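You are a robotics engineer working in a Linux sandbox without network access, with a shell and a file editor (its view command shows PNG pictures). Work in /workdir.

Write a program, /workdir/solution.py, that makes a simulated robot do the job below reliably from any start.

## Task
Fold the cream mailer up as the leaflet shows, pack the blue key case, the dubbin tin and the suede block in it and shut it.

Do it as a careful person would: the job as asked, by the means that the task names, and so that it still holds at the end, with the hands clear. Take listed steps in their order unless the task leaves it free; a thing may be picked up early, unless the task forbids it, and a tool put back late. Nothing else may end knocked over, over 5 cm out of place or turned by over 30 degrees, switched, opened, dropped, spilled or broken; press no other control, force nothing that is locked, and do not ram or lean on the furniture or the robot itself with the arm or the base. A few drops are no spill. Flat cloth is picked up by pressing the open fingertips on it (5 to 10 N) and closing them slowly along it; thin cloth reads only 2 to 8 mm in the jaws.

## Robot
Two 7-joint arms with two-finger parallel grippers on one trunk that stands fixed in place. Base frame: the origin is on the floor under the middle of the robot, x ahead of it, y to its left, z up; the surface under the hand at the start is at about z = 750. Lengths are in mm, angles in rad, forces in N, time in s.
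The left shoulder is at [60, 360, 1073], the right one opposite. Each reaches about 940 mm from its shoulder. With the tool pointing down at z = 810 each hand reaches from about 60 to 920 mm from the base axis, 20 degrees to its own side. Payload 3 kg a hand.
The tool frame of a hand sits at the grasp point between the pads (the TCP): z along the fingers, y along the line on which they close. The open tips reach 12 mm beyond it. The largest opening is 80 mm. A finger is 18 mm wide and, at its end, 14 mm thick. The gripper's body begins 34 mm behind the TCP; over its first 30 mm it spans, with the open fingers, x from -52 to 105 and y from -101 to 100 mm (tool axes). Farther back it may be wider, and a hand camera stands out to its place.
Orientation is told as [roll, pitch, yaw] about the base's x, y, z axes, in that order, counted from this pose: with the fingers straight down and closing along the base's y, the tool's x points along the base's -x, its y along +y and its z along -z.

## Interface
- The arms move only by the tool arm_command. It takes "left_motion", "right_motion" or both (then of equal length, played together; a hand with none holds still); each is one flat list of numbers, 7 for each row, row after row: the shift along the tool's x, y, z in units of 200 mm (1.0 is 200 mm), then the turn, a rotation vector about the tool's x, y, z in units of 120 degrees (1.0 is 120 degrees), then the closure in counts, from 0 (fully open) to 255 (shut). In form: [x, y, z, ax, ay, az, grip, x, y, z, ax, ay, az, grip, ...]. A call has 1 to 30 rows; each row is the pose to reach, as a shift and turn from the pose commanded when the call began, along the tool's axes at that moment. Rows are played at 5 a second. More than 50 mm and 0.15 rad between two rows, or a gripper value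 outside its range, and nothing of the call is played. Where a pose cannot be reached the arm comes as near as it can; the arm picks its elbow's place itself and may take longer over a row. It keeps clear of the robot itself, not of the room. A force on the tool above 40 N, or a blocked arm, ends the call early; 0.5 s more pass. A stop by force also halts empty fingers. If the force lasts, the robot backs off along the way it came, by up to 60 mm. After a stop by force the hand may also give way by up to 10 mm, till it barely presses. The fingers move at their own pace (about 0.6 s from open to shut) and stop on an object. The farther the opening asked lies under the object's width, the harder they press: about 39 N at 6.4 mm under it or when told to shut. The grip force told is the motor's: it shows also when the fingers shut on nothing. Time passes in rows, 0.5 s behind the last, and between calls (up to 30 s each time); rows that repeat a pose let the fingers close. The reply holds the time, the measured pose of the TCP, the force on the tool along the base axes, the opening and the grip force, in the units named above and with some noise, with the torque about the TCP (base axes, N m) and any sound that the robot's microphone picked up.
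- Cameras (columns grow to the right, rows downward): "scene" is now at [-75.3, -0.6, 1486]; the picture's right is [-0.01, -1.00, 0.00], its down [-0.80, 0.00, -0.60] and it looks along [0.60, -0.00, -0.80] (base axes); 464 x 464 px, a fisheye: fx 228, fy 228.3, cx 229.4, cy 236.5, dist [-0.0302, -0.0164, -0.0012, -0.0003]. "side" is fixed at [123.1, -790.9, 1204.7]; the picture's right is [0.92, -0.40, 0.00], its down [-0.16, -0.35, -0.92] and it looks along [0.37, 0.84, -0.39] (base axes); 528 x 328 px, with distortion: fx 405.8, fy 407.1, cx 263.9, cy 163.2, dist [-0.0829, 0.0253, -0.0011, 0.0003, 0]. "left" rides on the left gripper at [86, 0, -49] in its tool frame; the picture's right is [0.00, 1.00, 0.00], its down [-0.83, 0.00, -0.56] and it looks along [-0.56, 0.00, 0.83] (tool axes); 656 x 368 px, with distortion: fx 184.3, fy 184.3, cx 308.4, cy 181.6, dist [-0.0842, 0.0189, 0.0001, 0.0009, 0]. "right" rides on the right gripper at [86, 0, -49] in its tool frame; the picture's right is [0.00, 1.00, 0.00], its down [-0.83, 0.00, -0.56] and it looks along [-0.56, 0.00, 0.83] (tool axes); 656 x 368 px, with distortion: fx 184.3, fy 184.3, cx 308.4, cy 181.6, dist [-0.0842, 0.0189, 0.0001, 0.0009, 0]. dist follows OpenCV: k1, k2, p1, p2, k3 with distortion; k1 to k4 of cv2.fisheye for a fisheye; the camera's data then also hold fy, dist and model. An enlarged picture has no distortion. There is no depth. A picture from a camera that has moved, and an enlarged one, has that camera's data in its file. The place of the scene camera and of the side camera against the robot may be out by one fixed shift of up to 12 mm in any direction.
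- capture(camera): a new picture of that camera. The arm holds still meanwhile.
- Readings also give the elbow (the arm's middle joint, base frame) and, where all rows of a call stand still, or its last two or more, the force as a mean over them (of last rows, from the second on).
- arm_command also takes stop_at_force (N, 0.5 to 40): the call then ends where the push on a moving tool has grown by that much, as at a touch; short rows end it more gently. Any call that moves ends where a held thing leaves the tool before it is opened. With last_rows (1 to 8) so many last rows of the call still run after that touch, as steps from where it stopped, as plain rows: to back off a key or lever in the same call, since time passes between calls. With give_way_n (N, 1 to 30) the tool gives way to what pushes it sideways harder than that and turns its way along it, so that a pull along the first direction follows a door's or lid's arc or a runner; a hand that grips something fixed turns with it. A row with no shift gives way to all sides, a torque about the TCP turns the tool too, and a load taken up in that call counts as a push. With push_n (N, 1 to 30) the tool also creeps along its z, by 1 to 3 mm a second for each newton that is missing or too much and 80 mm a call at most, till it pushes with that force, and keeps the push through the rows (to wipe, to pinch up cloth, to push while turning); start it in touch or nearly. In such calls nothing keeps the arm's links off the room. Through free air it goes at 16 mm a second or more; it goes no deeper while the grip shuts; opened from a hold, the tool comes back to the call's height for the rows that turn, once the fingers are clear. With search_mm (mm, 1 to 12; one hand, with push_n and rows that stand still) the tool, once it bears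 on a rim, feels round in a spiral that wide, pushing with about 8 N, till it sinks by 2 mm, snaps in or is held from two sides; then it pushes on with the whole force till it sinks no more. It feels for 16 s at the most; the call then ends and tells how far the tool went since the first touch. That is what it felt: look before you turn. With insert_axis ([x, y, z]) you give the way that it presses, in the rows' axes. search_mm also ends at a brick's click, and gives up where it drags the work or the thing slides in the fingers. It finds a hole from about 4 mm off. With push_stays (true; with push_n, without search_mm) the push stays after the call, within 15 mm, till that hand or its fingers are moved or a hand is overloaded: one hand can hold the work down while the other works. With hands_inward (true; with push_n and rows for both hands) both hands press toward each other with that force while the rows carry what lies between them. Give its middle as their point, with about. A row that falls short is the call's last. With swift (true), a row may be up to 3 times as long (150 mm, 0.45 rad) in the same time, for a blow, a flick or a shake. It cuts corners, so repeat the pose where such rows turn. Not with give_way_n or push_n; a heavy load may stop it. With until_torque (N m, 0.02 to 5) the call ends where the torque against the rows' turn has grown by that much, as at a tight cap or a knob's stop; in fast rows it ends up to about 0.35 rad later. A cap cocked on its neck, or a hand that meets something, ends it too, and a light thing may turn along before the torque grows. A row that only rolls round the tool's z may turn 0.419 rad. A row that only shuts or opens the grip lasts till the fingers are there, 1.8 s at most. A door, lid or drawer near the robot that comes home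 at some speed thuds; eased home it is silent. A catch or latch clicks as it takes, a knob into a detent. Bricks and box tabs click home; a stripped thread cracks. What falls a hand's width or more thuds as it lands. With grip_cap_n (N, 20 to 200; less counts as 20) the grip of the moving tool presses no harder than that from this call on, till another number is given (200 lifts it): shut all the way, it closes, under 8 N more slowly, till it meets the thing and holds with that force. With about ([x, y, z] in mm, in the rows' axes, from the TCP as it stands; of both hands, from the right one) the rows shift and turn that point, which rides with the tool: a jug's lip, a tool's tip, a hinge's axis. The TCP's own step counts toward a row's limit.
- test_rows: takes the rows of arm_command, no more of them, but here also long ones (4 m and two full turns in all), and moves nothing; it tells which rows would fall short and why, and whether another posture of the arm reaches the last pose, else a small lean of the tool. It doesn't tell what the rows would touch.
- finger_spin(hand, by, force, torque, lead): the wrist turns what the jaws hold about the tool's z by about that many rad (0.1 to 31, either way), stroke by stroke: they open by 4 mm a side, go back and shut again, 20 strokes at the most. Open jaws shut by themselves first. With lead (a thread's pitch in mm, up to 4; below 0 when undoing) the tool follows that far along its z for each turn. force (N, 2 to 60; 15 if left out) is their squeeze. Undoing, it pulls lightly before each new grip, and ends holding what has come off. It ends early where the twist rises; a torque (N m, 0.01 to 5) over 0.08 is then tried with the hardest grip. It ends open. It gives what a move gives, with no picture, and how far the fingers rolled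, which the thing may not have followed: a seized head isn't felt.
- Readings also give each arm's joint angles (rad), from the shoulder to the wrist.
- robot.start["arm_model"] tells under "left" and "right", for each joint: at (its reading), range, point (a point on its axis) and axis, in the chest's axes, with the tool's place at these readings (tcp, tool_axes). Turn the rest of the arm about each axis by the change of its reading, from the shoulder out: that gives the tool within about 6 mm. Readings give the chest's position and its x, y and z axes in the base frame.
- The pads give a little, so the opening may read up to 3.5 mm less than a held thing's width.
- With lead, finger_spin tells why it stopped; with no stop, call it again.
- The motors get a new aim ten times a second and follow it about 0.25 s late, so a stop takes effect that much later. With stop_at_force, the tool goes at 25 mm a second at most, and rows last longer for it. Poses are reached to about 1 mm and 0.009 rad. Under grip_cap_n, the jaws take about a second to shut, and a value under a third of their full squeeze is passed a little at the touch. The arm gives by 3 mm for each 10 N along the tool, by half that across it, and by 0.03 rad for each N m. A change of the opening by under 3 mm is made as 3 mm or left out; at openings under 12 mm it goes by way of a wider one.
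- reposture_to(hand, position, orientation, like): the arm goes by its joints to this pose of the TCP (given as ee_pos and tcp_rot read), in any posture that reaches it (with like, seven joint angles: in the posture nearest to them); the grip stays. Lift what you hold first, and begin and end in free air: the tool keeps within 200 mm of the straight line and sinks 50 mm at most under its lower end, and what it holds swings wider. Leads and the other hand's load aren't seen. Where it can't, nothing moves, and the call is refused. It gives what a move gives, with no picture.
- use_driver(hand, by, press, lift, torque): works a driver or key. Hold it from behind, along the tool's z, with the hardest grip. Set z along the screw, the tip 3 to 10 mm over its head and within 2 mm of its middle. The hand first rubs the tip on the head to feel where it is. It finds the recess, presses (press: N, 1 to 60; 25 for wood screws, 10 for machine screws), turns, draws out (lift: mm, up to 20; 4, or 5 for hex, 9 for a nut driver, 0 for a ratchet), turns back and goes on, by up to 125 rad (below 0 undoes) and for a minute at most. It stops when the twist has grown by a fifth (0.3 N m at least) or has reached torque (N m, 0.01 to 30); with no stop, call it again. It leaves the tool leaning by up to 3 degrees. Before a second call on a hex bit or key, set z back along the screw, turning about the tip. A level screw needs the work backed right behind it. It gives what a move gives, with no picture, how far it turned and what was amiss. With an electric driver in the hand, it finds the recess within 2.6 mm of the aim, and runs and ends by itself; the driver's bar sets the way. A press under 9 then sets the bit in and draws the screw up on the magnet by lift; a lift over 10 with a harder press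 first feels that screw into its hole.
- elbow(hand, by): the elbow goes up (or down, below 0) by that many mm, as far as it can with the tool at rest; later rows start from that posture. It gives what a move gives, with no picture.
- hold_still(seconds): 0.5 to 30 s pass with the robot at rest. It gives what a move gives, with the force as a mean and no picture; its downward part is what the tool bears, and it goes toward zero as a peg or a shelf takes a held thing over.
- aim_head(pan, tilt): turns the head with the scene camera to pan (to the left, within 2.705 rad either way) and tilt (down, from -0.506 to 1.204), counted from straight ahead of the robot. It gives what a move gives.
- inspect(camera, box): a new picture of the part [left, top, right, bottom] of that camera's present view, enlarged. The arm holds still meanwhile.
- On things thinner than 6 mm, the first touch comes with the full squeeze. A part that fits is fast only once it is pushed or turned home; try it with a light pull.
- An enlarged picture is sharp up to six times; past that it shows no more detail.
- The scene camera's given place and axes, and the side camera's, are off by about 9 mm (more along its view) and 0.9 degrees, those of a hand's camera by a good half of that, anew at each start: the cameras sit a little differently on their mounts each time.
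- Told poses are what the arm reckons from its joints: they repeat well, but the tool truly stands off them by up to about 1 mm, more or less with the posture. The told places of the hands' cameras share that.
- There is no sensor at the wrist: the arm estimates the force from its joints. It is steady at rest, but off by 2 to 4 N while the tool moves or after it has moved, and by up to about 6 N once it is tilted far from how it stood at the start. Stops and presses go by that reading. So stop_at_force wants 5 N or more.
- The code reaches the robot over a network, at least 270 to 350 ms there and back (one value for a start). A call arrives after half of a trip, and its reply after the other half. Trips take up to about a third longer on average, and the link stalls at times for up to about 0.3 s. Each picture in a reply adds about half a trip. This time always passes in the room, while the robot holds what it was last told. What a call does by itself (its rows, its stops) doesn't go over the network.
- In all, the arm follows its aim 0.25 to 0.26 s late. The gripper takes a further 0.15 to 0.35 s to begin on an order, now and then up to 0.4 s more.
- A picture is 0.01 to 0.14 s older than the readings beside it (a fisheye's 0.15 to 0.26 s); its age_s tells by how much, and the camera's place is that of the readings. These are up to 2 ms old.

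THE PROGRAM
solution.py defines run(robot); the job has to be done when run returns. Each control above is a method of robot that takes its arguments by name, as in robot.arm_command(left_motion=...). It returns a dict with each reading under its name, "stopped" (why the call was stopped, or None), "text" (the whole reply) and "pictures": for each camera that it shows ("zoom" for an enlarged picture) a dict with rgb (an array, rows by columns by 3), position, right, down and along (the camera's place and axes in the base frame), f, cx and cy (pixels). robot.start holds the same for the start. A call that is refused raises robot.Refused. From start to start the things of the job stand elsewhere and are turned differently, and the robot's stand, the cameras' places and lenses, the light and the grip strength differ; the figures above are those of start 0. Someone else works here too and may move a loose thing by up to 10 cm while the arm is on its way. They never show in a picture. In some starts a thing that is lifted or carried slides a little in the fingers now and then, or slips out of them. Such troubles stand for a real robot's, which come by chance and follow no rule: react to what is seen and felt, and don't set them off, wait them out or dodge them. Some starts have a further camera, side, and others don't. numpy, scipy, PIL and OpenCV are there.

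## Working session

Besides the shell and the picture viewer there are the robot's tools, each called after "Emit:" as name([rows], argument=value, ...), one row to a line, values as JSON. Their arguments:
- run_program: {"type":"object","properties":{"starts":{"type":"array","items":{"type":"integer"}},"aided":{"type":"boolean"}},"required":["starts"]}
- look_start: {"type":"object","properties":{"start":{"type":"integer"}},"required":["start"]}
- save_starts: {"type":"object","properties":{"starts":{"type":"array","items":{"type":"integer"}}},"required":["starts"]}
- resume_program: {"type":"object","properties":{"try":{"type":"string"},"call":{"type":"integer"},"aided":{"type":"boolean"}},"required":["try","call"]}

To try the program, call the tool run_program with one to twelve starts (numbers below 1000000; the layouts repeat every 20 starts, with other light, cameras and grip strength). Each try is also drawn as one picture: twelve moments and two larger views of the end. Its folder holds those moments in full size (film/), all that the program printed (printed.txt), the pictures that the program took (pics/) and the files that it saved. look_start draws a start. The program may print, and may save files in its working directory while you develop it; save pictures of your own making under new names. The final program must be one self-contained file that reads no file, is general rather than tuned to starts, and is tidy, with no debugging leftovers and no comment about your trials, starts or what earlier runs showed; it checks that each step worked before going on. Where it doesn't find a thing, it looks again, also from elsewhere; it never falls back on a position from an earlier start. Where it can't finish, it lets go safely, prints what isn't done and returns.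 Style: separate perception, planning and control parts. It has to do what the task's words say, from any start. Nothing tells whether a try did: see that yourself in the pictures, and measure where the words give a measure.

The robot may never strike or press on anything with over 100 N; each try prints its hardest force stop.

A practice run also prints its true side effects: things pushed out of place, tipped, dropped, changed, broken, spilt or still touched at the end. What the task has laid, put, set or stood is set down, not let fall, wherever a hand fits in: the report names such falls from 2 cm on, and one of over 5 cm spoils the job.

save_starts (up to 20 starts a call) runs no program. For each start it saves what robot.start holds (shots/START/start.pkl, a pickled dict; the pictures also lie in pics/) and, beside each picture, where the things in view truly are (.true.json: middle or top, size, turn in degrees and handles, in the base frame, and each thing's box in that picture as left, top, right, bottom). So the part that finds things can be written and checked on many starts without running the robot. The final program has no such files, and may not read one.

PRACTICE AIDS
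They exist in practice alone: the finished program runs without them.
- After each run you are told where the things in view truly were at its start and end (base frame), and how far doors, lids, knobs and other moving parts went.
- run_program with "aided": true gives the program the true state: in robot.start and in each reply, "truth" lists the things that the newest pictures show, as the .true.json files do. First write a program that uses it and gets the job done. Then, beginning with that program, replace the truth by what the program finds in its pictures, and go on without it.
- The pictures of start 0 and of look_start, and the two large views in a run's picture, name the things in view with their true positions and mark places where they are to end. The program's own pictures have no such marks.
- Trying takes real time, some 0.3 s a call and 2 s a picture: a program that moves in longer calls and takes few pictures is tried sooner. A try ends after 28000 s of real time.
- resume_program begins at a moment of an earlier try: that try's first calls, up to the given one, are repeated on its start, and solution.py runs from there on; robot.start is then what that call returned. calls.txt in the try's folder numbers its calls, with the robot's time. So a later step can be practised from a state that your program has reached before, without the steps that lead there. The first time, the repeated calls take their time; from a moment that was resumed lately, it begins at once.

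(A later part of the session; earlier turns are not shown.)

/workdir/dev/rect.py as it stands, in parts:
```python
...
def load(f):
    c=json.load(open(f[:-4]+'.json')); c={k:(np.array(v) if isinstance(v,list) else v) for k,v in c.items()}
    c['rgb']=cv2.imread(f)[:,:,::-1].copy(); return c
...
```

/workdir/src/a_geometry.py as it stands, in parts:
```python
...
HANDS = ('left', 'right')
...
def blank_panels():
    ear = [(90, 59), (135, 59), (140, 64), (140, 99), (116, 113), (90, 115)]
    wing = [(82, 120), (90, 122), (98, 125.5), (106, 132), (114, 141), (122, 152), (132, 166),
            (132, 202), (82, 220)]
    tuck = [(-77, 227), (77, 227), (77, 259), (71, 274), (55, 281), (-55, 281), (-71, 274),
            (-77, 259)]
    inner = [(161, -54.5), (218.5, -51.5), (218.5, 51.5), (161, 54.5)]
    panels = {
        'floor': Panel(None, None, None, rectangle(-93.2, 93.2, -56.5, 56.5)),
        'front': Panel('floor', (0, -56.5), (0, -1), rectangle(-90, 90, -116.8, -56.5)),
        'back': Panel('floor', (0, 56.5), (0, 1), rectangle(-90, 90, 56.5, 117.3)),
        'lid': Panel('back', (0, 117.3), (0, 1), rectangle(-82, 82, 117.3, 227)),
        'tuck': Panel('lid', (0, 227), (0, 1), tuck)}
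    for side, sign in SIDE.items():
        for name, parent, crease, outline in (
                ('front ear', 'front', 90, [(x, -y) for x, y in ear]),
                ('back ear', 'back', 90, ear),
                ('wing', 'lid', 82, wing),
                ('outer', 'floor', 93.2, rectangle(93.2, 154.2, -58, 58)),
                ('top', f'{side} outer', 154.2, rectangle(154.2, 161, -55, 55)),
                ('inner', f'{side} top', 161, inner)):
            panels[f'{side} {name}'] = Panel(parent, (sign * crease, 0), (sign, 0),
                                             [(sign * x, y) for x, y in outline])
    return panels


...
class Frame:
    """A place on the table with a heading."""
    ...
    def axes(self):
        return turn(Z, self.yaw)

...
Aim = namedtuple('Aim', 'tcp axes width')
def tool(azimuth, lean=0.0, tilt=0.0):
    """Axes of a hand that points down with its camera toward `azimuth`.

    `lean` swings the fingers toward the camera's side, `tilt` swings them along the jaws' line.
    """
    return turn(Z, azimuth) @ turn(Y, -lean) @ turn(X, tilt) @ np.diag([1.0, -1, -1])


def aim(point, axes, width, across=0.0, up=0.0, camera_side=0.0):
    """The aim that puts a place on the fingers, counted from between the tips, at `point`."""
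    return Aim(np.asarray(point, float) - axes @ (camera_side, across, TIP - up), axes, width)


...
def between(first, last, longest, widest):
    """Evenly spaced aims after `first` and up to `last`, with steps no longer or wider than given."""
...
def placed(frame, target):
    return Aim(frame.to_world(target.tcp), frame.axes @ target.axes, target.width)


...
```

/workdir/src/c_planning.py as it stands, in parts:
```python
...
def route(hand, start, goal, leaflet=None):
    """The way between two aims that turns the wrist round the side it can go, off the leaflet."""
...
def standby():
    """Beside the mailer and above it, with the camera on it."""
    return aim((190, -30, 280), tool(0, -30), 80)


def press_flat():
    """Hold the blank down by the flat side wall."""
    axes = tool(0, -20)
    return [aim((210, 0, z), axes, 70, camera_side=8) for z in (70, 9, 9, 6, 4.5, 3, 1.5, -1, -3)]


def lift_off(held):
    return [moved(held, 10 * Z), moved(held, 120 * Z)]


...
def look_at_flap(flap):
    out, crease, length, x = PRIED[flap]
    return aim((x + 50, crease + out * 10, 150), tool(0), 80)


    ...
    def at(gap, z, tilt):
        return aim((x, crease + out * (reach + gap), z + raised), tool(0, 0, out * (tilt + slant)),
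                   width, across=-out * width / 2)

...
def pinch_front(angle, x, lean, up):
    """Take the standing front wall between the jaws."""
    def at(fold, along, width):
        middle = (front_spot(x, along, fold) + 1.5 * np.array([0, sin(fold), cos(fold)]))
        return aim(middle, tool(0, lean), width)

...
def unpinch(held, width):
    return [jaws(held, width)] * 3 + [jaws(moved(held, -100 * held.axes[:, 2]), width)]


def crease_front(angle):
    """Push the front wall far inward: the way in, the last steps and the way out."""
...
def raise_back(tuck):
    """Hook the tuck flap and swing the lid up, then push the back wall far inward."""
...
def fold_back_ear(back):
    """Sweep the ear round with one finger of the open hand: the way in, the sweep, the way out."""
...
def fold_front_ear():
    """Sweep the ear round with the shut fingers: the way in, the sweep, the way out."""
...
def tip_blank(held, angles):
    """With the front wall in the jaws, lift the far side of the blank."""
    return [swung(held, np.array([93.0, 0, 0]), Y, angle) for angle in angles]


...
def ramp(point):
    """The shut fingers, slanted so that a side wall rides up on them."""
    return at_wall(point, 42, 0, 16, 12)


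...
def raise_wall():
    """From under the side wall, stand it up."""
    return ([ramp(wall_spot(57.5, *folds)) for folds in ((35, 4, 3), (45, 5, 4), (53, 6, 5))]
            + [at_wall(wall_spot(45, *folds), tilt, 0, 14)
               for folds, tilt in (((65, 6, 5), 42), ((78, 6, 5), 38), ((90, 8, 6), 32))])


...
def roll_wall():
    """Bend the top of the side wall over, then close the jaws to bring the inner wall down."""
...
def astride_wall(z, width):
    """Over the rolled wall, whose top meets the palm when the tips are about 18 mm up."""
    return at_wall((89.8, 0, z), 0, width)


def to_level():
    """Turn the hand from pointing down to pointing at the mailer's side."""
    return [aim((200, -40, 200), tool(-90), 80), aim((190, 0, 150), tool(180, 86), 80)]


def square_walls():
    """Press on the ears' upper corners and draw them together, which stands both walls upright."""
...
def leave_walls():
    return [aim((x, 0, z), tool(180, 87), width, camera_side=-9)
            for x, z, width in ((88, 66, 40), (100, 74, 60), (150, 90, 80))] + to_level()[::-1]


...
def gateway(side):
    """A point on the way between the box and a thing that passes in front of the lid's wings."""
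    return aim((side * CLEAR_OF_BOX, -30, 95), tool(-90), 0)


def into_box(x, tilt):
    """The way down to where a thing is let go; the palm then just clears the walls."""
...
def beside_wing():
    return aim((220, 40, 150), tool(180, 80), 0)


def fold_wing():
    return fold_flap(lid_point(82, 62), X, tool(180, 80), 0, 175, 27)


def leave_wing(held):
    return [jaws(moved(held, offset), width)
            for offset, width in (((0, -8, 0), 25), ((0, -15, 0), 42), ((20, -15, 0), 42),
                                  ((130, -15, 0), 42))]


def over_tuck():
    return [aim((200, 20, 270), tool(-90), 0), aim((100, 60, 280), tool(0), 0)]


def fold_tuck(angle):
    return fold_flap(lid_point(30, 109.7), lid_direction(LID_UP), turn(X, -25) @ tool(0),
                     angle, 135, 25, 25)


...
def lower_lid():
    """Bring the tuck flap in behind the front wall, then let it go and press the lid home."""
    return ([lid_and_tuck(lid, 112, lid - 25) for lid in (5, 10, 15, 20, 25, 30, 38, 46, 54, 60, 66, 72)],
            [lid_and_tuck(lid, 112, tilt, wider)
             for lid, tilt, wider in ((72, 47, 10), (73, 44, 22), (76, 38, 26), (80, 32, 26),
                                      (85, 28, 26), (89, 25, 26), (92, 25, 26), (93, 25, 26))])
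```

```bash
cd /workdir; grep -h 'out of reach' runs/044*/log.txt | sed 's/ | .*hand out of reach, approached as far as the arm can:/ ::/' | sed 's/(-\?[0-9]* -\?[0-9]* -\?[0-9]*)//g' | cut -c1-210; echo; sed -n '/STEP 5/,/STEP 8/p' runs/044_start17/log.txt | cut -c1-175 | sed 's/ t0//; s/ [lr][bf]=[78][0-9]//g; s/ T=2[01]//' | head -64
```

```text
#79 159s hold_flat:1291 L(-194.2 -15.6 199.8) w70.0 :: row 3 (row 3: joint 2, 4 at its end (1 is at the shoulder); short by 24.0 mm and 0.017 rad) 
FAILED Blocked('a pose was out of reach')
#170 348s sweep:1355 L(-204.3 2.1 6.0) w70.2 R(135.8 -46.5 22.0) w0.0 :: row 7 (row 7: joint 3, 6 at its end (1 is at the shoulder); short by 6.0 mm and 0.087 rad) 
#172 352s back_off:1055 L(-204.4 2.1 6.0) w70.2 R(159.6 -66.3 151.6) w25.1 :: row 6 (row 6: joint 7 at its end (1 is at the shoulder); short by 9.0 mm and 0.0 rad) 
#178 360s sweep:1355 L(-204.6 3.8 6.0) w70.2 R(134.7 -47.5 21.1) w0.0 :: row 7 (row 7: joint 3, 6 at its end (1 is at the shoulder); short by 6.0 mm and 0.087 rad) 
#186 372s sweep:1355 L(-204.0 4.2 6.1) w69.9 R(134.6 -47.1 21.8) w0.0 :: row 7 (row 7: joint 3, 6 at its end (1 is at the shoulder); short by 7.0 mm and 0.087 rad) 
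#196 385s back_off:1055 R(163.9 -72.6 177.1) w50.0 :: row 1 (row 1: joint 6, 7 at its end (1 is at the shoulder); short by 10.0 mm and 0.0 rad) 
#195 424s sweep:1355 L(-201.6 0.6 5.9) w69.4 R(134.7 -47.9 21.8) w0.0 :: row 7 (row 7: joint 3, 6 at its end (1 is at the shoulder); short by 6.0 mm and 0.087 rad) 
#197 428s back_off:1055 L(-201.6 0.6 6.0) w69.4 R(158.6 -68.2 151.6) w25.0 :: row 6 (row 6: joint 7 at its end (1 is at the shoulder); short by 9.0 mm and 0.0 rad) 
#203 436s sweep:1355 L(-201.8 -2.0 5.9) w69.4 R(134.8 -48.0 21.8) w0.0 :: row 7 (row 7: joint 3, 6 at its end (1 is at the shoulder); short by 7.0 mm and 0.087 rad) 
#205 439s back_off:1055 L(-201.8 -1.9 5.9) w69.5 R(159.3 -68.1 152.9) w25.0 :: row 6 (row 6: joint 7 at its end (1 is at the shoulder); short by 7.0 mm and 0.0 rad) 
#211 448s sweep:1355 L(-201.6 -2.0 6.0) w69.5 R(135.7 -47.2 22.3) w0.0 :: row 7 (row 7: joint 3, 6 at its end (1 is at the shoulder); short by 7.0 mm and 0.087 rad) 
#213 451s back_off:1055 L(-201.6 -2.0 6.0) w69.5 R(159.6 -67.5 152.6) w25.0 :: row 6 (row 6: joint 7 at its end (1 is at the shoulder); short by 7.0 mm and 0.0 rad) 
#221 461s back_off:1055 R(166.9 -74.4 178.3) w50.0 :: row 2 (row 2: joint 6, 7 at its end (1 is at the shoulder); short by 24.0 mm and 0.0 rad) 
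#24 46s park:1218 R(284.9 -61.1 40.3) w72.4 :: row 5 (row 5: joint 4 at its end (1 is at the shoulder); short by 31.0 mm and 0.0 rad) 
#25 47s back_off:1055 R(283.6 -60.8 42.1) w79.9 :: row 1 (row 1: joint 4 at its end (1 is at the shoulder); short by 4.0 mm and 0.0 rad) 
#26 48s back_off:1055 R(284.7 -60.8 42.7) w79.9 :: row 1 (row 1: joint 4 at its end (1 is at the shoulder); short by 18.0 mm and 0.0 rad) 
#158 330s sweep:1356 L(-202.7 0.7 6.1) w70.2 R(121.9 -41.3 117.0) w75.6 :: row 13 (row 13: joint 5, 6 at its end (1 is at the shoulder); short by 6.0 mm and 0.035 rad 
#160 333s back_off:1055 L(-202.7 0.7 6.1) w70.2 R(122.5 -41.2 122.1) w79.7 :: row 1 (row 1: joint 5, 6 at its end (1 is at the shoulder); short by 25.0 mm and 0.0 rad) 
#183 383s sweep:1355 L(-137.6 -53.3 20.1) w0.0 R(201.5 1.2 6.0) w69.9 :: row 5 (row 5: joint 3, 6 at its end (1 is at the shoulder); short by 4.0 mm and 0.052 rad) 
#185 386s back_off:1055 L(-154.7 -77.0 95.8) w25.1 R(201.9 1.5 6.0) w69.9 :: row 4 (row 4: joint 4 at its end (1 is at the shoulder); short by 18.0 mm and 0.0 rad) 
#190 391s sweep:1354 L(-139.7 -90.3 96.4) w0.0 R(201.7 -0.7 6.0) w69.9 :: row 2 (row 2: the arm can't take that pose from this posture; short by 12.0 mm and 0.087 rad 

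== STEP 5 roll the right wall over (call 205)
   look 0.1s at (450.0 -1.0 -90.0) B=67 F=74
#210 425s hold_front:1366 L(-58.5 -55.8 38.3)(-1 -0 1) w3.0 | (-3 1 2) y0 B=68 F=89 
#211 429s raise_flat_wall:1378 R(238.7 -10.7 89.6)(-0 1 -0) w0.0 | (-2 0 2) y0 B=69 F=89 
#212 430s raise_flat_wall:1379 L(-66.9 -55.8 45.2)(-1 -1 3) w3.0 R(238.9 -10.6 46.2)(-1 2 -2) w0.0 | (-5 1 20) y0 t11 B=69 F=89 lO=11 
#213 431s raise_flat_wall:1381 R(215.8 -10.0 44.3)(-1 3 -2) w0.0 | (-5 1 20) y0 t11 B=69 F=89 lO=11 
#214 433s raise_flat_wall:1382 L(-59.1 -55.3 38.7)(-2 0 -0) w3.0 R(204.4 -9.8 44.6)(-1 3 0) w0.0 | (-4 1 2) y0 B=69 F=90 rI=9 rO=19 rT=10 
#215 436s raise_flat_wall:1384 R(94.7 -10.3 106.6)(-1 2 -1) w0.0 | (-3 1 2) y0 F=89 rI=5 rO=88 rT=6 
#216 439s roll:1414 R(249.8 -20.3 160.6)(-1 2 0) w0.0 | (-3 1 2) y0 B=69 F=90 rI=1 rT=1 
#217 442s leave_front:1371 L(-108.6 -56.9 123.6)(-2 1 -1) w55.6 | (-3 1 1) y0 B=69 F=83 rI=1 rT=1 
#218 444s stand_by:1159 L(-189.7 -30.2 279.9)(-1 -1 -0) w79.7 | (-3 1 1) y0 rI=1 rO=41 rT=1 
#219 447s stand_by:1159 R(189.7 -30.3 280.6)(0 2 1) w79.9 | (-3 1 1) y0 rI=1 rO=41 rT=1 
   look 0.1s at (451.0 2.1 -90.0) B=69 F=83 rO=41
#224 457s roll:1419 L(-119.6 -0.1 87.3)(-1 -1 1) w79.7 | (0 -0 1) y0 B=69 F=83 rI=1 
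#225 458s roll:1419 L(-86.7 0.4 76.5)(-1 -0 -1) w79.7 | (0 -0 1) y0 B=69 F=83 
#226 461s roll:1421 L(-87.4 0.1 68.2)(-2 0 10) w39.4 | (0 -1 1) y1 B=86 F=87 
#227 464s roll:1423 L(-87.2 0.2 68.2)(-2 0 10) w39.4 R(250.9 -19.9 159.6)(-0 2 2) w0.0 | (0 -1 1) y1 B=86 F=87 rI=1 rT=1 
#228 468s roll:1424 L(-87.2 0.2 68.2)(-1 1 9) w39.4 R(95.1 -10.3 105.6)(0 1 0) w0.0 | (0 -1 2) y1 rI=5 rO=90 rT=6 rb=90 rf=90 
#229 470s roll_and_lock:1388 L(-86.3 -0.2 68.1)(1 1 8) w39.4 R(81.1 -10.5 63.3)(1 1 2) w52.4 | (0 -1 1) y1 rI=11 rO=90 rT=71 rb=90 
#230 476s roll_and_lock:1389 L(-86.8 -0.0 67.8)(-1 0 8) w39.4 R(89.6 -10.2 29.4)(2 -0 6) w9.2 | (-1 -1 1) y1 F=87 rI=107 rO=89 rT=72 
#231 480s roll_and_lock:1391 R(89.2 -10.6 20.4)(-0 1 -0) w9.2 | (-1 -1 2) y0 F=88 rI=102 rO=89 rT=77 
#232 482s roll_and_lock:1393 R(89.2 -10.3 18.7)(1 -4 26) w9.2 | (-1 -1 1) y0 F=88 rI=99 rO=89 rT=81 heard: click, click 
#233 483s roll_and_lock:1394 R(89.2 -10.3 18.6)(1 -5 28) w9.2 | (-1 -1 1) y0 F=88 rI=98 rO=89 rT=81 
#234 485s roll_and_lock:1398 R(89.2 -10.6 18.8)(-0 2 2) w15.4 | (-1 -1 1) y0 F=88 rI=97 rO=89 rT=82 
#235 487s roll_and_lock:1400 R(89.4 -9.5 17.6)(-2 -4 22) w15.4 | (-1 -1 1) y1 F=88 rI=90 rO=89 rT=89 
#236 488s roll_and_lock:1401 R(89.5 -9.4 17.5)(-2 -6 27) w15.4 | (-1 -1 1) y1 F=88 rI=89 rO=89 rT=90 
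#237 490s roll_and_lock:1401 R(88.9 -9.3 17.5)(-1 -7 35) w15.4 | (-1 -1 1) y1 F=88 rI=89 rO=90 rT=91 rb=90 rf=90 
#238 493s roll_and_lock:1402 R(100.6 -20.6 110.2)(-1 0 0) w50.2 | (-1 -1 1) y1 rI=88 rO=89 rT=91 
#239 496s stand_by:1159 R(190.3 -30.9 280.5)(-1 1 -2) w79.9 | (-1 -1 1) y1 B=87 F=88 rI=88 
#240 501s roll:1426 L(-200.0 -39.3 200.4)(-1 0 0) w79.9 | (-1 0 1) y0 F=88 rT=91 
#241 505s stand_by:1159 L(-189.8 -29.5 279.9)(-1 -1 -2) w79.9 | (-1 0 1) y0 rI=88 rO=89 rT=91 
   look 0.1s at (451.0 3.1 -90.0) B=87 F=88 rI=88 rO=89 rT=91
== STEP 6 roll the left wall over (call 245)
#246 513s hold_front:1366 R(59.5 -56.1 37.9)(-1 1 -0) w3.0 | (1 1 2) y0 B=87 F=89 rI=88 rO=89 rT=91 
#247 516s raise_flat_wall:1378 L(-239.1 -11.3 90.3)(-1 0 -1) w0.0 | (1 1 2) y0 B=87 F=89 rI=88 rO=89 rT=91 
#248 518s raise_flat_wall:1379 L(-238.5 -9.7 46.2)(-1 0 -0) w0.0 R(67.2 -56.2 44.0)(-3 2 1) w3.0 | (3 1 21) y0 t12 B=87 F=90 rI=88 rO=89 rT=91 
#249 519s raise_flat_wall:1381 L(-215.3 -10.0 44.8)(-2 2 -1) w0.0 | (3 -0 21) y0 t12 B=87 F=90 rI=88 rO=89 rT=91 
#250 520s raise_flat_wall:1382 L(-204.6 -9.5 44.8)(-2 2 -0) w0.0 R(59.7 -56.7 37.6)(0 1 1) w3.0 | (1 -0 2) y0 F=90 lI=8 lO=20 lT=9 rI=88 rO=89 rT=91
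#251 523s raise_flat_wall:1384 L(-93.7 -9.3 105.9)(-3 0 -1) w0.0 | (1 -0 2) y0 F=90 lI=6 lO=90 lT=7 rI=88 rO=89 rT=91 
#252 525s roll_and_lock:1388 L(-80.7 -8.6 63.5)(0 0 3) w51.8 | (1 -0 2) y0 F=90 lI=11 lO=90 lT=71 rI=88 rO=89 rT=91 
#253 531s roll_and_lock:1389 L(-89.5 -9.0 28.7)(-2 -1 4) w9.2 | (0 -0 2) y0 F=90 lI=107 lO=89 lT=73 rI=88 rO=89 rT=91 
#254 534s roll_and_lock:1391 L(-89.6 -9.4 20.4)(-0 -1 0) w9.2 | (0 -0 2) y0 F=90 lI=102 lO=89 lT=78 rI=88 rO=89 rT=90 
#255 536s roll_and_lock:1393 L(-89.3 -9.0 19.1)(-4 -7 23) w9.2 | (1 -0 2) y0 F=90 lI=99 lO=90 lT=80 rI=88 rO=89 rT=90 heard: click, click 
#256 538s roll_and_lock:1394 L(-89.2 -8.8 18.9)(-5 -9 27) w9.2 | (1 -0 2) y0 F=90 lI=99 lO=90 lT=80 rI=88 rO=89 rT=90 
#257 539s roll_and_lock:1394 L(-89.2 -8.5 18.4)(-6 -11 32) w9.2 | (1 -0 2) y0 F=90 lI=97 lO=90 lT=83 rI=88 rO=89 rT=90 
#258 541s roll_and_lock:1398 L(-89.4 -9.0 18.9)(1 -1 -0) w15.4 | (0 -0 2) y0 F=90 lI=95 lO=89 lT=83 rI=88 rO=89 rT=90 
#259 543s roll_and_lock:1400 L(-87.9 -8.9 17.8)(-1 -5 21) w15.4 | (1 -0 2) y0 F=90 lI=90 lO=90 lT=89 lb=90 lf=90 rI=88 rO=89 rT=90 
#260 544s roll_and_lock:1401 L(-87.9 -8.8 17.7)(-0 -6 23) w15.4 | (1 -0 2) y0 F=90 lI=90 lO=90 lT=89 lb=90 lf=90 rI=88 rO=89 rT=90 
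#261 546s roll_and_lock:1401 L(-87.8 -8.7 17.7)(-1 -7 28) w15.4 | (1 -0 2) y0 F=90 lI=90 lO=90 lT=90 lb=90 lf=90 rI=88 rO=89 rT=90 
#262 548s roll_and_lock:1402 L(-100.0 -20.7 110.1)(-2 -0 -1) w50.2 | (0 -0 2) y0 F=90 lI=89 lO=89 lT=90 rI=88 rO=89 rT=90 
#263 552s stand_by:1159 L(-189.9 -30.8 279.8)(-0 0 -1) w79.9 | (0 -0 2) y0 B=89 F=90 lI=89 rI=88 rO=89 rT=90 
#264 555s leave_front:1371 R(109.3 -56.8 123.4)(-1 1 -2) w56.2 | (0 -0 1) y0 B=89 F=90 rI=88 rO=89 rT=90 
#265 557s stand_by:1159 R(189.7 -30.8 279.9)(-2 1 -2) w79.9 | (0 -0 1) y0 lO=89 lT=90 rI=88 rO=89 rT=90 
   look 0.1s at (451.0 2.7 -90.0) B=89 F=90 lI=89 lO=89 lT=90 lb=90 rI=88 rO=89 rT=90
== STEP 7 pack the things (call 269)
#270 564s put_in:1460 L(-259.3 -29.4 135.6)(-1 -1 0) w79.9 | (-0 0 1) y0 lI=89 lO=89 lT=90 rO=89 rT=90 
#271 568s pick_up:1195 L(-298.3 171.4 104.2)(-1 -1 -0) w74.0 | (-0 0 1) y0 lO=89 lT=90 rI=88 rO=89 rT=90 
   blue key case at (623 300 -105) z8 tilt 0 
#273 570s pick_up:1200 L(-297.4 172.3 26.8)(-1 -1 1) w74.0 | (-0 0 1) y0 lI=89 lO=89 lT=90 rO=89 rT=90 
#274 573s pick_up:1201 L(-297.3 172.1 4.6)(-2 -1 1) w49.4 | (-0 0 1) y0 lI=89 lO=89 lT=90 rO=89 rT=90 
#275 576s put_in:1465 L(-281.2 87.5 65.6)(0 -0 -1) w1.9 | (-0 0 1) y0 lI=89 lO=89 lT=90 rO=89 rT=90 !! stopped in row 8 (left hand): the held thing left th
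#276 577s back_off:1055 L(-281.1 87.2 71.5)(-1 -1 -1) w27.0 | (-0 0 1) y0 lI=89 lO=89 lT=90 rO=89 rT=90 
#277 579s back_off:1055 L(-281.2 86.7 211.4)(-2 -1 0) w27.0 | (-0 0 1) y0 lO=89 lT=90 rI=88 rO=89 rT=90 
#278 580s back_off:1055 R(189.4 -30.7 285.7)(-3 2 -0) w79.9 | (-0 0 1) y0 lI=89 lO=89 lT=90 rO=89 rT=90 
```

```bash
cd /workdir; python3 - <<'EOF'
import pickle,numpy as np
np.set_printoptions(precision=2,suppress=True,linewidth=200)
for s in (17,):
    st=pickle.load(open(f'shots/{s}/start.pkl','rb'))
    for h in ('left','right'):
        m=st['arm_model'][h]; print(h)
        for i in range(7): print(' ',i+1,np.degrees(m['range'][i]).round(),round(np.degrees(m['at'][i])),np.array(m['point'][i]),np.array(m['axis'][i]))
        print(' ',m['tcp'],m['tool_axes'])
for s in range(20):
    st=pickle.load(open(f'shots/{s}/start.pkl','rb')); print(st['chest position'],np.array(st['chest axes'])[0],end='; ')
import glob
for r in ('044_start17','044_start1'):
  for f in sorted(glob.glob(f'runs/{r}/state*.pkl')):
    n,st=pickle.load(open(f,'rb')); print(f[-10:],[np.degrees(st['reading'][h+'_joint angles']).round().astype(int) for h in ('left','right')])
EOF
```

```text
left
  1 [-164.  164.] 16 [ 60. 360.   0.] [ 0.  0. -1.]
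  2 [-99.  99.] -8 [ 60. 360.   0.] [0.28 0.96 0.  ]
  3 [-164.  164.] 6 [ 19.  371.9 313.1] [ 0.13 -0.04 -0.99]
  4 [  6. 174.] 138 [ 94.9 341.6 324.2] [0.37 0.93 0.01]
  5 [-164.  164.] 1 [416.8 216.  137.5] [-0.71  0.27  0.65]
  6 [-33. 179.] 49 [416.8 216.  137.5] [ 0.36  0.93 -0.  ]
  7 [-209.  119.] 21 [498.9 184.3  30.5] [-0.  0.  1.]
  [499.0, 184.3, -69.5] [[-1.0, 0.0, -0.0002], [0.0, 1.0, -0.0004], [0.0002, -0.0004, -1.0]]
right
  1 [-164.  164.] 5 [  60. -360.    0.] [0. 0. 1.]
  2 [-99.  99.] 3 [  60. -360.    0.] [-0.08  1.    0.  ]
  3 [-164.  164.] 0 [  76.  -358.7  315.6] [0.05 0.   1.  ]
  4 [  6. 174.] 119 [ 158.2 -352.7  311.4] [-0.07  1.   -0.  ]
  5 [-164.  164.] 0 [ 526.6 -325.6  178. ] [ 0.85  0.06 -0.53]
  6 [-33. 179.] 58 [ 526.6 -325.6  178. ] [-0.07  1.    0.  ]
  7 [-209.  119.] 4 [ 614.4 -319.1   71. ] [ 0.  0. -1.]
  [614.4, -319.1, -29.0] [[-1.0, -0.0004, -0.0001], [-0.0004, 1.0, 0.0001], [0.0001, 0.0001, -1.0]]
[-0.2, -0.0, 1073.0] [1. 0. 0.]; [-0.1, -0.1, 1073.1] [1. 0. 0.]; [-0.0, 0.2, 1073.1] [1. 0. 0.]; [0.0, -0.1, 1072.9] [1. 0. 0.]; [-0.0, -0.1, 1073.0] [1. 0. 0.]; [0.1, -0.1, 1073.1] [1. 0. 0.]; [0.0, -0.2, 1073.0] [1. 0. 0.]; [-0.0, -0.1, 1073.1] [1. 0. 0.]; [-0.0, 0.1, 1072.9] [1. 0. 0.]; [-0.0, 0.0, 1072.9] [1. 0. 0.]; [-0.1, -0.0, 1072.9] [1. 0. 0.]; [0.1, 0.0, 1073.1] [1. 0. 0.]; [0.1, 0.1, 1072.8] [1. 0. 0.]; [-0.1, 0.0, 1073.1] [1. 0. 0.]; [0.0, -0.0, 1073.0] [1. 0. 0.]; [0.1, -0.1, 1072.9] [1. 0. 0.]; [-0.1, 0.1, 1073.2] [1. 0. 0.]; [-0.0, -0.0, 1072.8] [1. 0. 0.]; [0.0, -0.0, 1073.0] [1. 0. 0.]; [-0.1, -0.1, 1073.0] [1. 0. 0.]; state1.pkl [array([ -6, -38,  -7, 160,  -5,  58, -98]), array([ -13,  -38,    1,  160,    1,   58, -103])]
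state2.pkl [array([ -6, -38,  -7, 160,  -5,  58, -98]), array([-11,  15,  13, 142, -50,   5,  50])]
state3.pkl [array([  40,   16,   -8,  156,   98,   19, -154]), array([  -4,  -51,   21,  167,   51,   67, -103])]
state4.pkl [array([ -3, -38, -10, 160,  -7,  58, -97]), array([-10,   6,  53, 144, -10,  32, -39])]
state5.pkl [array([ -30,  -36,   40,  152,   58,   69, -113]), array([ 141,   42, -132,  151,   63,   75, -116])]
state6.pkl [array([ -23,  -33,   34,  152,   55,   65, -112]), array([ 141,   42, -132,  151,   63,   75, -116])]
state7.pkl [array([ 40, -31, -25, 156,  22,  45, -88]), array([ 140,   43, -131,  151,   64,   76, -116])]
state8.pkl [array([ 53, -35, -38, 156,  11,  43, -80]), array([ 136,   45, -129,  151,   66,   79, -118])]
state1.pkl [array([ -23,  -39,   11,  161,    8,   58, -109]), array([  -8,  -38,   -4,  160,   -3,   57, -100])]
state2.pkl [array([-23,  24,  32, 124, -20,  37,  22]), array([  -8,  -38,   -4,  160,   -3,   57, -100])]
state3.pkl [array([  -7,   21,   34,  153,   81,    7, -146]), array([-114,   60,  126,  165,  -24,   48,  -50])]
state4.pkl [array([ -32,  -40,   20,  160,   14,   59, -114]), array([-70, -21, 113, 137,  32,  39, -71])]
```

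```bash
cd /workdir; cat > dev/kin.py <<'EOF'
import pickle,numpy as np,glob,cv2
exec(''.join(open(f).read() for f in ('/workdir/src/a_geometry.py','/workdir/src/c_planning.py')))
np.set_printoptions(precision=1,suppress=True,linewidth=200)
AM=pickle.load(open('/workdir/shots/17/start.pkl','rb'))['arm_model']
class Kin:
    def __init__(s,h):
        m=AM[h]; s.h=h; s.p=np.array(m['point'])+[0,0,1073]; s.a=np.array(m['axis']); s.a/=np.linalg.norm(s.a,axis=1)[:,None]; s.at=np.array(m['at']); s.rg=np.array(m['range'])
        s.tcp=np.array(m['tcp'])+[0,0,1073]; s.ax=np.array(m['tool_axes']).T
    def fk(s,q):
        R=np.eye(3); t=np.zeros(3); P=np.zeros((7,3)); A=np.zeros((7,3))
        for i in range(7):
            P[i]=R@s.p[i]+t; A[i]=R@s.a[i]; R=R@cv2.Rodrigues(s.a[i]*(q[i]-s.at[i]))[0]; t=P[i]-R@s.p[i]
        p=R@s.tcp+t
        return p,R@s.ax,np.vstack([np.cross(A,p-P).T/300,A.T]),P
    def ik(s,a,q,its=12,lim=True):
        q=q.copy()
        for _ in range(its):
            p,R,J,_P=s.fk(q); e=np.r_[(a.tcp-p)/300,cv2.Rodrigues(a.axes@R.T)[0][:,0]]
            if np.abs(e).max()<1e-3: break
            free=np.ones(7)
            for _ in range(3):
                K=J*free; dq=K.T@np.linalg.solve(K@K.T+1e-4*np.eye(6),e); dq*=min(1,.3/np.abs(dq).max())
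                hit=((q+dq<s.rg[:,0])&(q<=s.rg[:,0]+1e-6))|((q+dq>s.rg[:,1])&(q>=s.rg[:,1]-1e-6))
                if not lim or not hit.any(): break
                free[hit]=0
            q=q+dq
            if lim: q=np.clip(q,*s.rg.T)
        return q,np.abs(e).max()
    def margin(s,q): return np.degrees(np.minimum(q-s.rg[:,0],s.rg[:,1]-q))
    def family(s,a):
        "all postures that reach an aim, by walking the self-motion from a natural one"
        q0=np.radians([0,0,0,130,0,50,0.]); p,R,_,_=s.fk(q0); q=q0
        for w in route(s.h,Aim(p,R,0),a): q,e=s.ik(w,q,lim=False)
        out=[q]
        for sg in (1,-1):
            qq=q; last=None
            for i in range(45):
                n=np.linalg.svd(s.fk(qq)[2])[2][-1]
                n=n*(np.sign(n@last) if last is not None else sg); last=n
                qq,e=s.ik(a,qq+.12*n,lim=False)
                if e>2e-3: break
                out.append(qq) if sg>0 else out.insert(0,qq)
        return out
    def follow(s,aims,q,lim=True):
        p,R,_,_=s.fk(q); last=Aim(p,R,0); Q=[];E=[]
        for a in aims:
            for w in between(last,a,30,6): q,e=s.ik(w,q,lim=lim); Q.append(q); E.append(e)
            last=a
        return np.array(Q),np.array(E)
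K={h:Kin(h) for h in HANDS}
def deg(q): return np.degrees(q).round().astype(int)
EOF
cat > /tmp/t.py <<'EOF'
exec(open('/workdir/dev/kin.py').read())
k=K['right']
for x in (400,490):
  F=Frame(x,0,-90); print('x',x)
  for name,a in (('standby',standby()),('fe0',fold_front_ear()[1][0]),('fe45',fold_front_ear()[1][3]),('fe90',fold_front_ear()[1][6]),('fe160',fold_front_ear()[1][-1]),('be0',fold_back_ear(78)[1][0]),('be155',fold_back_ear(78)[1][-1])):
    fam=k.family(placed(F,a)); m=np.array([k.margin(q).min() for q in fam])
    print(name,'best %.0f'%m.max(),deg(fam[m.argmax()]),'elbow',k.fk(fam[m.argmax()])[3][3].round(),' '.join('%d:%.0f'%(deg(q)[6],mm) for q,mm in list(zip(fam,m))[::5]))
EOF
python3 /tmp/t.py
```

```text
x 400
standby best 17 [ -58  -79   56  157   78  110 -124] elbow [ -43.  -70. 1182.] -85:-42 -105:-38 -121:-28 -127:-12 -126:8 -122:17 -116:15 -109:14 -100:12 -90:11 -77:9 -61:9 -45:11 -31:13 -21:-2 -14:-24 -10:-44 -9:-56 -9:-61
fe0 best 11 [ -60   85   70  163 -129   86  107] elbow [ 286. -596. 1071.] 323:-204 300:-181 274:-155 247:-128 220:-101 194:-75 170:-51 156:-37 149:-30 144:-25 138:-19 130:-11 120:-1 109:10 96:-3 81:-21 66:-32 53:-39 41:-40
fe45 best 21 [ 75  17 -32 153 143  23 -98] elbow [ 144. -215. 1354.] 16:-30 1:-21 -16:-7 -33:10 -50:12 -66:15 -83:18 -96:20 -106:18 -117:12 -131:5 -151:-7 -176:-22 -202:-38 -227:-51 -250:-59 -270:-61 -286:-77 -302:-93
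fe90 best 30 [-12  28  51 144 112  -2 -80] elbow [ 262. -336. 1329.] 10:-38 -5:-23 -20:-4 -32:19 -42:21 -49:23 -55:24 -58:25 -61:26 -65:26 -73:28 -95:28 -121:19 -147:-3 -173:-25 -199:-47 -225:-69 -248:-87 -263:-92
fe160 best 27 [107  31 -54 147  90  32 -26] elbow [  65. -144. 1318.] 8:-35 -5:-15 -15:9 -22:26 -25:27 -26:27 -25:27 -22:26 -15:24 0:21 20:19 41:18 62:20 82:24 94:25 97:22 95:24 90:2 83:-21
be0 best 31 [  85   37  -58  143   90   56 -154] elbow [ 149. -142. 1299.] -49:-30 -45:-7 -44:15 -49:30 -62:27 -81:24 -101:23 -120:25 -136:27 -145:29 -149:30 -152:31 -153:31 -154:31 -151:30 -144:11 -134:-12 -119:-31 -103:-46
be155 best 40 [118  57 -65 134  89  40 -15] elbow [  -4.  -74. 1218.] 4:-35 -6:-12 -12:12 -15:34 -14:40 -7:38 7:35 25:33 44:32 63:33 79:36 90:29 97:22 99:20 97:22 91:2 82:-22 70:-44 54:-63
x 490
standby best 31 [ -71  -67   65  143   81  104 -126] elbow [  40.  -74. 1230.] -87:-37 -106:-30 -120:-17 -126:2 -127:24 -123:31 -117:29 -111:28 -105:27 -99:26 -91:25 -80:24 -64:24 -48:25 -34:23 -25:1 -20:-21 -18:-40 -19:-51
fe0 best 18 [ -57   77   72  151 -122   73  101] elbow [ 299. -578. 1119.] 48:-49 61:-39 76:-22 90:-1 101:18 111:8 120:-1 126:-7 132:-13 139:-20 152:-33 177:-58 203:-84 229:-110 255:-136 281:-162 305:-186 321:-202 332:-213
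fe45 best 34 [ 34  21   0 140 130  15 -99] elbow [ 220. -254. 1337.] 7:-44 -7:-32 -23:-13 -39:9 -53:24 -66:27 -77:30 -87:32 -97:34 -109:28 -129:16 -154:-2 -181:-22 -207:-42 -233:-59 -255:-70 -272:-72 -286:-77 -300:-91
fe90 best 36 [ 58  24 -25 138  90  28 -49] elbow [ 194. -210. 1330.] 6:-46 -10:-28 -24:-7 -35:16 -42:34 -47:35 -49:36 -49:36 -48:35 -43:34 -30:31 -10:28 11:26 33:27 54:31 71:34 76:35 74:13 69:-10
fe160 best 39 [103  50 -63 135  90  50 -26] elbow [  70.  -85. 1249.] 9:-47 -5:-27 -16:-4 -23:19 -26:39 -26:39 -22:38 -15:36 -5:34 10:32 28:31 48:32 65:35 78:38 83:35 83:13 79:-11 71:-34 60:-55
be0 best 46 [  79   52  -61  128   91   70 -150] elbow [ 184. -106. 1236.] -103:-50 -120:-33 -134:-13 -143:9 -148:31 -150:46 -148:46 -144:45 -138:44 -130:42 -116:40 -98:39 -80:40 -64:38 -54:20 -51:-1 -52:-24 -57:-47 -66:-69
be155 best 52 [ 91  47 -50 122  71  29 -13] elbow [ 117.  -93. 1252.] 10:-51 -2:-30 -11:-7 -16:15 -17:36 -13:52 -3:49 12:45 29:43 47:43 63:47 76:43 83:36 86:33 85:17 79:-6 70:-29 57:-50 44:-66
```

```bash
cd /workdir; cat > /tmp/t.py <<'EOF'
exec(open('/workdir/dev/kin.py').read())
k=K['right']
def natural(a,k=k):
    fam=k.family(a); return min(fam,key=lambda q:abs(q[2])+.2*abs(q[4])+10*(k.margin(q).min()<0))
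def rep(name,aims,F,q):
    Q,E=k.follow([placed(F,a) for a in aims],q); M=np.array([k.margin(x) for x in Q]); i,j=np.unravel_index(M.argmin(),M.shape)
    print('  %-12s margin %3.0f (joint %d at %d/%d) err %.3f'%(name,M.min(),j+1,i,len(Q),E.max()),deg(Q[i]),'end',deg(Q[-1])); return Q[-1]
for x in (300,390,490,550):
    F=Frame(x,0,-90); sb=aim((200,max(-30,470-x),260),tool(0,-20),80); q0=natural(placed(F,sb)); print('x',x,deg(q0))
    rep('press',press_flat()+lift_off(press_flat()[-1])+[sb],F,q0)
    rep('pinch',[look_at_flap('front')]+pinch_front(60,35,0,30)+[sb],F,q0)
    if x<500:
        rep('crease',sum(crease_front(60),[])+[sb],F,q0)
        rep('back',[look_at_flap('tuck')]+sum(raise_back(20),[])+[sb],F,q0)
    if x>350:
        rep('back ear',sum(fold_back_ear(78),[])+[sb],F,q0)
        rep('front ear',sum(fold_front_ear(),[])+[sb],F,q0)
        h=pinch_front(75,60,-30,36); rep('hold',h+tip_blank(h[-1],(12,0))+unpinch(h[-1],50)+[sb],F,q0)
        rep('raise',[ramp((235,0,110)),ramp((235,0,66))]+raise_wall()+sum(roll_wall(),[])+[astride_wall(20,3),astride_wall(110,3),sb],F,q0)
        rep('square',to_level()+sum(square_walls(),[])+leave_walls()+[sb],F,q0)
        rep('pack',[gateway(1)]+into_box(42,12)+[gateway(1),sb],F,q0)
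        w=sum(fold_wing(),[]); rep('wing',[aim((220,-30,150),tool(-90),0),beside_wing()]+w+leave_wing(w[-1])+over_tuck()+sum(fold_tuck(21),[])+sum(lower_lid(),[])+[sb],F,q0)
EOF
time python3 /tmp/t.py
```

```text
x 300 [ 13 -17   2 147  27  48 -93]
  press        margin   0 (joint 4 at 22/32) err 0.024 [  -4  -18   44  174   80   28 -125] end [ -55  -41   64  143   60   72 -116]
  pinch        margin  11 (joint 4 at 25/36) err 0.001 [-13  -2  66 163  17  14 -54] end [ -16  -19   30  146   38   53 -100]
  crease       margin   6 (joint 4 at 7/50) err 0.001 [  5 -19  55 168  14   6 -43] end [-101   37  117  147  -19   46  -58]
  back         margin  23 (joint 4 at 79/84) err 0.001 [ 20 -13   1 151   0  42 -69] end [ 24 -17  -9 147  23  47 -90]
x 390 [ 13 -17   2 147  27  48 -93]
  press        margin  10 (joint 4 at 21/28) err 0.001 [  23   -9    2  164   49   25 -111] end [ 14 -17   1 147  27  48 -92]
  pinch        margin  18 (joint 4 at 24/32) err 0.000 [ -7  -1  46 156  18  21 -66] end [-12 -19  26 146  36  52 -99]
  crease       margin   0 (joint 3 at 21/47) err 0.001 [-108  -19  164  139   10   21  -43] end [-118   25  134  148    2   44  -74]
  back         margin  27 (joint 4 at 84/85) err 0.001 [ 20 -17  -5 147  25  47 -91] end [ 20 -17  -5 147  25  47 -91]
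  back ear     margin   1 (joint 6 at 34/65) err 0.001 [ 22  39  35 116 125 -32 -90] end [ 18 -17  -2 147  26  48 -92]
  front ear    margin   0 (joint 4 at 11/61) err 0.231 [ 10 -18  47 174  49   0 -14] end [-154   -2  164  131 -150  -33   79]
  hold         margin   9 (joint 4 at 6/37) err 0.000 [  34  -13    6  165   72   24 -115] end [ 15 -17   0 147  26  48 -92]
  raise        margin  12 (joint 4 at 15/73) err 0.001 [ 10  -1  -4 162  76  43 -62] end [ 61 -24 -45 148   3  44 -75]
  square       margin  10 (joint 4 at 77/94) err 0.001 [  0 -34  33 164  24  47  11] end [ 15 -17   0 147  26  48 -92]
  pack         margin   3 (joint 4 at 15/54) err 0.001 [ -8 -12  32 171  18  20   6] end [-89  59 107 145 -46  58 -39]
  wing         margin   7 (joint 4 at 15/155) err 0.001 [ -3 -24  34 167  23  35   9] end [ 19 -17  -3 147  25  47 -91]
x 490 [ 13 -17   2 147  27  48 -93]
  press        margin  25 (joint 4 at 2/27) err 0.001 [  15   -6    2  149   34   36 -101] end [ 15 -17   0 147  26  48 -92]
  pinch        margin  26 (joint 4 at 26/30) err 0.000 [ -3  -9  29 148  29  37 -88] end [ -5 -18  20 146  34  51 -98]
  crease       margin  19 (joint 4 at 4/45) err 0.001 [ 14  -7  23 155  12  13 -64] end [-97  43 113 147 -27  48 -52]
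  back         margin  16 (joint 2 at 19/90) err 0.003 [ 29  83   2  28  -1  71 -60] end [ 19 -17  -4 147  25  47 -91]
  back ear     margin  22 (joint 4 at 58/65) err 0.001 [ 46 -11 -23 152   5  32 -38] end [ 51 -21 -35 148  10  44 -80]
  front ear    margin   0 (joint 3 at 23/61) err 0.231 [-142  -28  164  156  -29  -31   51] end [-154   -2  164  131 -150  -33   79]
  hold         margin  21 (joint 4 at 3/33) err 0.001 [  23   -7    4  153   51   32 -107] end [ 15 -17   0 147  27  48 -92]
  raise        margin  25 (joint 4 at 68/73) err 0.001 [ 47 -14 -26 149  13  35 -56] end [ 48 -20 -33 148  12  44 -81]
  square       margin  22 (joint 4 at 83/94) err 0.001 [  4 -17  17 152  16  39 -25] end [ 14 -17   1 147  27  48 -92]
  pack         margin  19 (joint 4 at 11/54) err 0.001 [  0  -5  16 155  11  25 -16] end [  3 -17  12 147  31  50 -96]
  wing         margin  21 (joint 4 at 10/155) err 0.001 [  2 -11  18 153  14  33 -20] end [ -8 -18  22 146  35  51 -98]
x 550 [ 13  -9   1 138  26  49 -94]
  press        margin  35 (joint 4 at 1/27) err 0.000 [ 14  -2   1 139  30  42 -98] end [ 15  -9  -1 138  26  49 -93]
  pinch        margin  34 (joint 4 at 26/30) err 0.001 [  2   0  20 140  22  37 -85] end [ -1  -9  15 138  29  50 -96]
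  back ear     margin  31 (joint 4 at 58/65) err 0.001 [ 50  -2 -29 143  11  34 -45] end [ 50 -11 -36 139  18  46 -88]
  front ear    margin   0 (joint 7 at 21/61) err 0.241 [ -18   32   33  135 -114   13  119] end [ -38   15   51  120 -164  -33   90]
  hold         margin  31 (joint 4 at 3/33) err 0.001 [  19    1    4  143   47   34 -106] end [ 14  -9   0 138  26  49 -93]
  raise        margin  34 (joint 4 at 68/73) err 0.001 [ 39  -4 -19 140  20  38 -63] end [ 38 -10 -24 138  21  47 -90]
  square       margin  32 (joint 4 at 84/94) err 0.001 [  9  -7   8 142  13  39 -31] end [ 14  -9   0 138  26  49 -94]
  pack         margin  29 (joint 4 at 42/54) err 0.001 [  3   2  11 145   9  28 -22] end [  6  -9   8 138  28  49 -95]
  wing         margin  30 (joint 4 at 149/155) err 0.001 [ -8   7  34 144  -2  14 -62] end [-22 -10  35 137  33  52 -99]
real	0m8.551s
user	0m8.365s
sys	0m0.191s
```

```bash
cd /workdir; cat > /tmp/t.py <<'EOF'
exec(open('/workdir/dev/kin.py').read())
k=K['right']
def rep(name,aims,F,fam):
    o=[]
    for q in fam:
        Q,E=k.follow([placed(F,a) for a in aims],q); M=np.array([k.margin(x) for x in Q]); o.append('%3.0f'%M.min() if E.max()<.005 else '  -')
    print('  %-10s'%name,' '.join(o))
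for x in (300,390,440,490,550):
    F=Frame(x,0,-90); sb=aim((200,max(-30,470-x),260),tool(0,-20),80); fam=[q for q in k.family(placed(F,sb)) if k.margin(q).min()>5][::4]
    print('x',x,'q5   ',' '.join('%3d'%deg(q)[4] for q in fam))
    if x==440: print(deg(np.array(fam)).T)
    if x<500:
        rep('press',press_flat()+lift_off(press_flat()[-1])+[sb],F,fam)
        rep('crease',sum(crease_front(60),[])+[sb],F,fam)
        rep('back',[look_at_flap('tuck')]+sum(raise_back(20),[])+[sb],F,fam)
    if x>350:
        rep('back ear',sum(fold_back_ear(78),[])+[sb],F,fam)
        rep('front ear',sum(fold_front_ear(),[])+[sb],F,fam)
    if x==390:
        h=pinch_front(75,60,-30,36); rep('hold',h+tip_blank(h[-1],(12,0))+unpinch(h[-1],50)+[sb],F,fam)
        rep('raise',[ramp((235,0,110)),ramp((235,0,66))]+raise_wall()+sum(roll_wall(),[])+[astride_wall(20,3),astride_wall(110,3),sb],F,fam)
        rep('square',to_level()+sum(square_walls(),[])+leave_walls()+[sb],F,fam)
        rep('pack',[gateway(1)]+into_box(42,12)+[gateway(1),sb],F,fam)
        w=sum(fold_wing(),[]); rep('wing',[aim((220,-30,150),tool(-90),0),beside_wing()]+w+leave_wing(w[-1])+over_tuck()+sum(fold_tuck(21),[])+sum(lower_lid(),[])+[sb],F,fam)
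EOF
time python3 /tmp/t.py
```

```text
x 300 q5     89  80  71  60  50  41  34  27  20  11  -1 -16 -33 -49 -61
  press        -   -   -   -   -   -   -   -   -   -   -   -   -   -   -
  crease       0   0   5  14  13  11   8   6   0   0   7   8  10  13   -
  back         0   4  19  28  25  24  23  23  23  24  17   0   0   0   1
x 390 q5     89  80  71  60  50  41  34  27  20  11  -1 -16 -33 -49 -61
  press        0  15  15  14  12  12  11  10  10   8   7   7  10  13  15
  crease       0   0   6  20  18  15   7   0  12  12  13  14  16   0   0
  back         0   4  16  26  27  29  28  27  26  26  23   -   -   -   -
  back ear     5  15  13   9   0   -   -   1   9   9   -   -   -  12   0
  front ear    0   0   3   5   5   5   -   -   -   -   0   0   -   -   0
  hold         0   7   9   9  10  10  10   9   8   -   1   1   0   9  10
  raise        5  12  13  13  12  12  12  12  12  12   0   0   0   0  12
  square       0   0  13  15  14  12  11  10   9   9   9   9   9   7   0
  pack         0   0  10  10   9   6   4   3   3   3   3   3   4   6   8
  wing         0   0  13  13  12  10   8   7   6   6   6   7   0   0   4
x 440 q5     89  80  71  60  50  41  34  27  20  11  -1 -16 -33 -49 -61
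[[ -81  -74  -65  -55  -41  -24   -5   13   32   49   65   77   86   93   98]
 [ -93  -75  -57  -41  -28  -21  -18  -17  -18  -21  -26  -35  -47  -63  -80]
 [  65   68   68   64   53   38   20    2  -16  -34  -49  -62  -70  -73  -74]
 [ 140  141  141  143  144  145  146  147  147  148  148  148  146  144  143]
 [  89   80   71   60   50   41   34   27   20   11   -1  -16  -33  -49  -61]
 [ 121  104   87   72   61   55   51   48   46   44   44   45   51   60   74]
 [-127 -125 -122 -116 -109 -103  -98  -93  -87  -81  -72  -60  -48  -37  -29]]
  press        1  19  23  22  17  19  19  19  19  18  13  16  18  21  15
  crease       0   0   7  23  21  18   0  15  15  15  16  16  18   0   0
  back         0   4  13  21  24  29  28  27  26  26  24   -   -   -   -
  back ear     5  22  21  16  13   -   -  16  16  16   -   -   -  19   0
  front ear    0   0  10  11  11   9   -   -   -   -   -   -   -   -   2
x 490 q5     89  80  71  60  50  41  34  27  20  11  -1 -16 -33 -49 -61
  press        0  18  30  29  24  26  26  25  25  24  12  18  26  28  13
  crease       0   0   7  25  24  11   0  19  18  18  19  19  21   0   2
  back         -   -   -   -   -   -  16  16  16   -   -   -   -   -   -
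  back ear     5  24  26  24  22  22  22  22  22  22   -   -   -  14   2
  front ear    0   0  15  16  16   -   -   -   -   -   -   0   0   0   9
x 550 q5    -69 -57 -43 -26  -9   7  16  21  25  29  33  39  48  60  71  82  92
  back ear     0  10   0   0   0  26  31  31  31  31  31  31  30  33  34  22   4
  front ear    4  13   0   8   -   -   -   -   -   -   -   7  24  25  18   5   0
real	1m16.029s
user	1m13.574s
sys	0m0.258s
```

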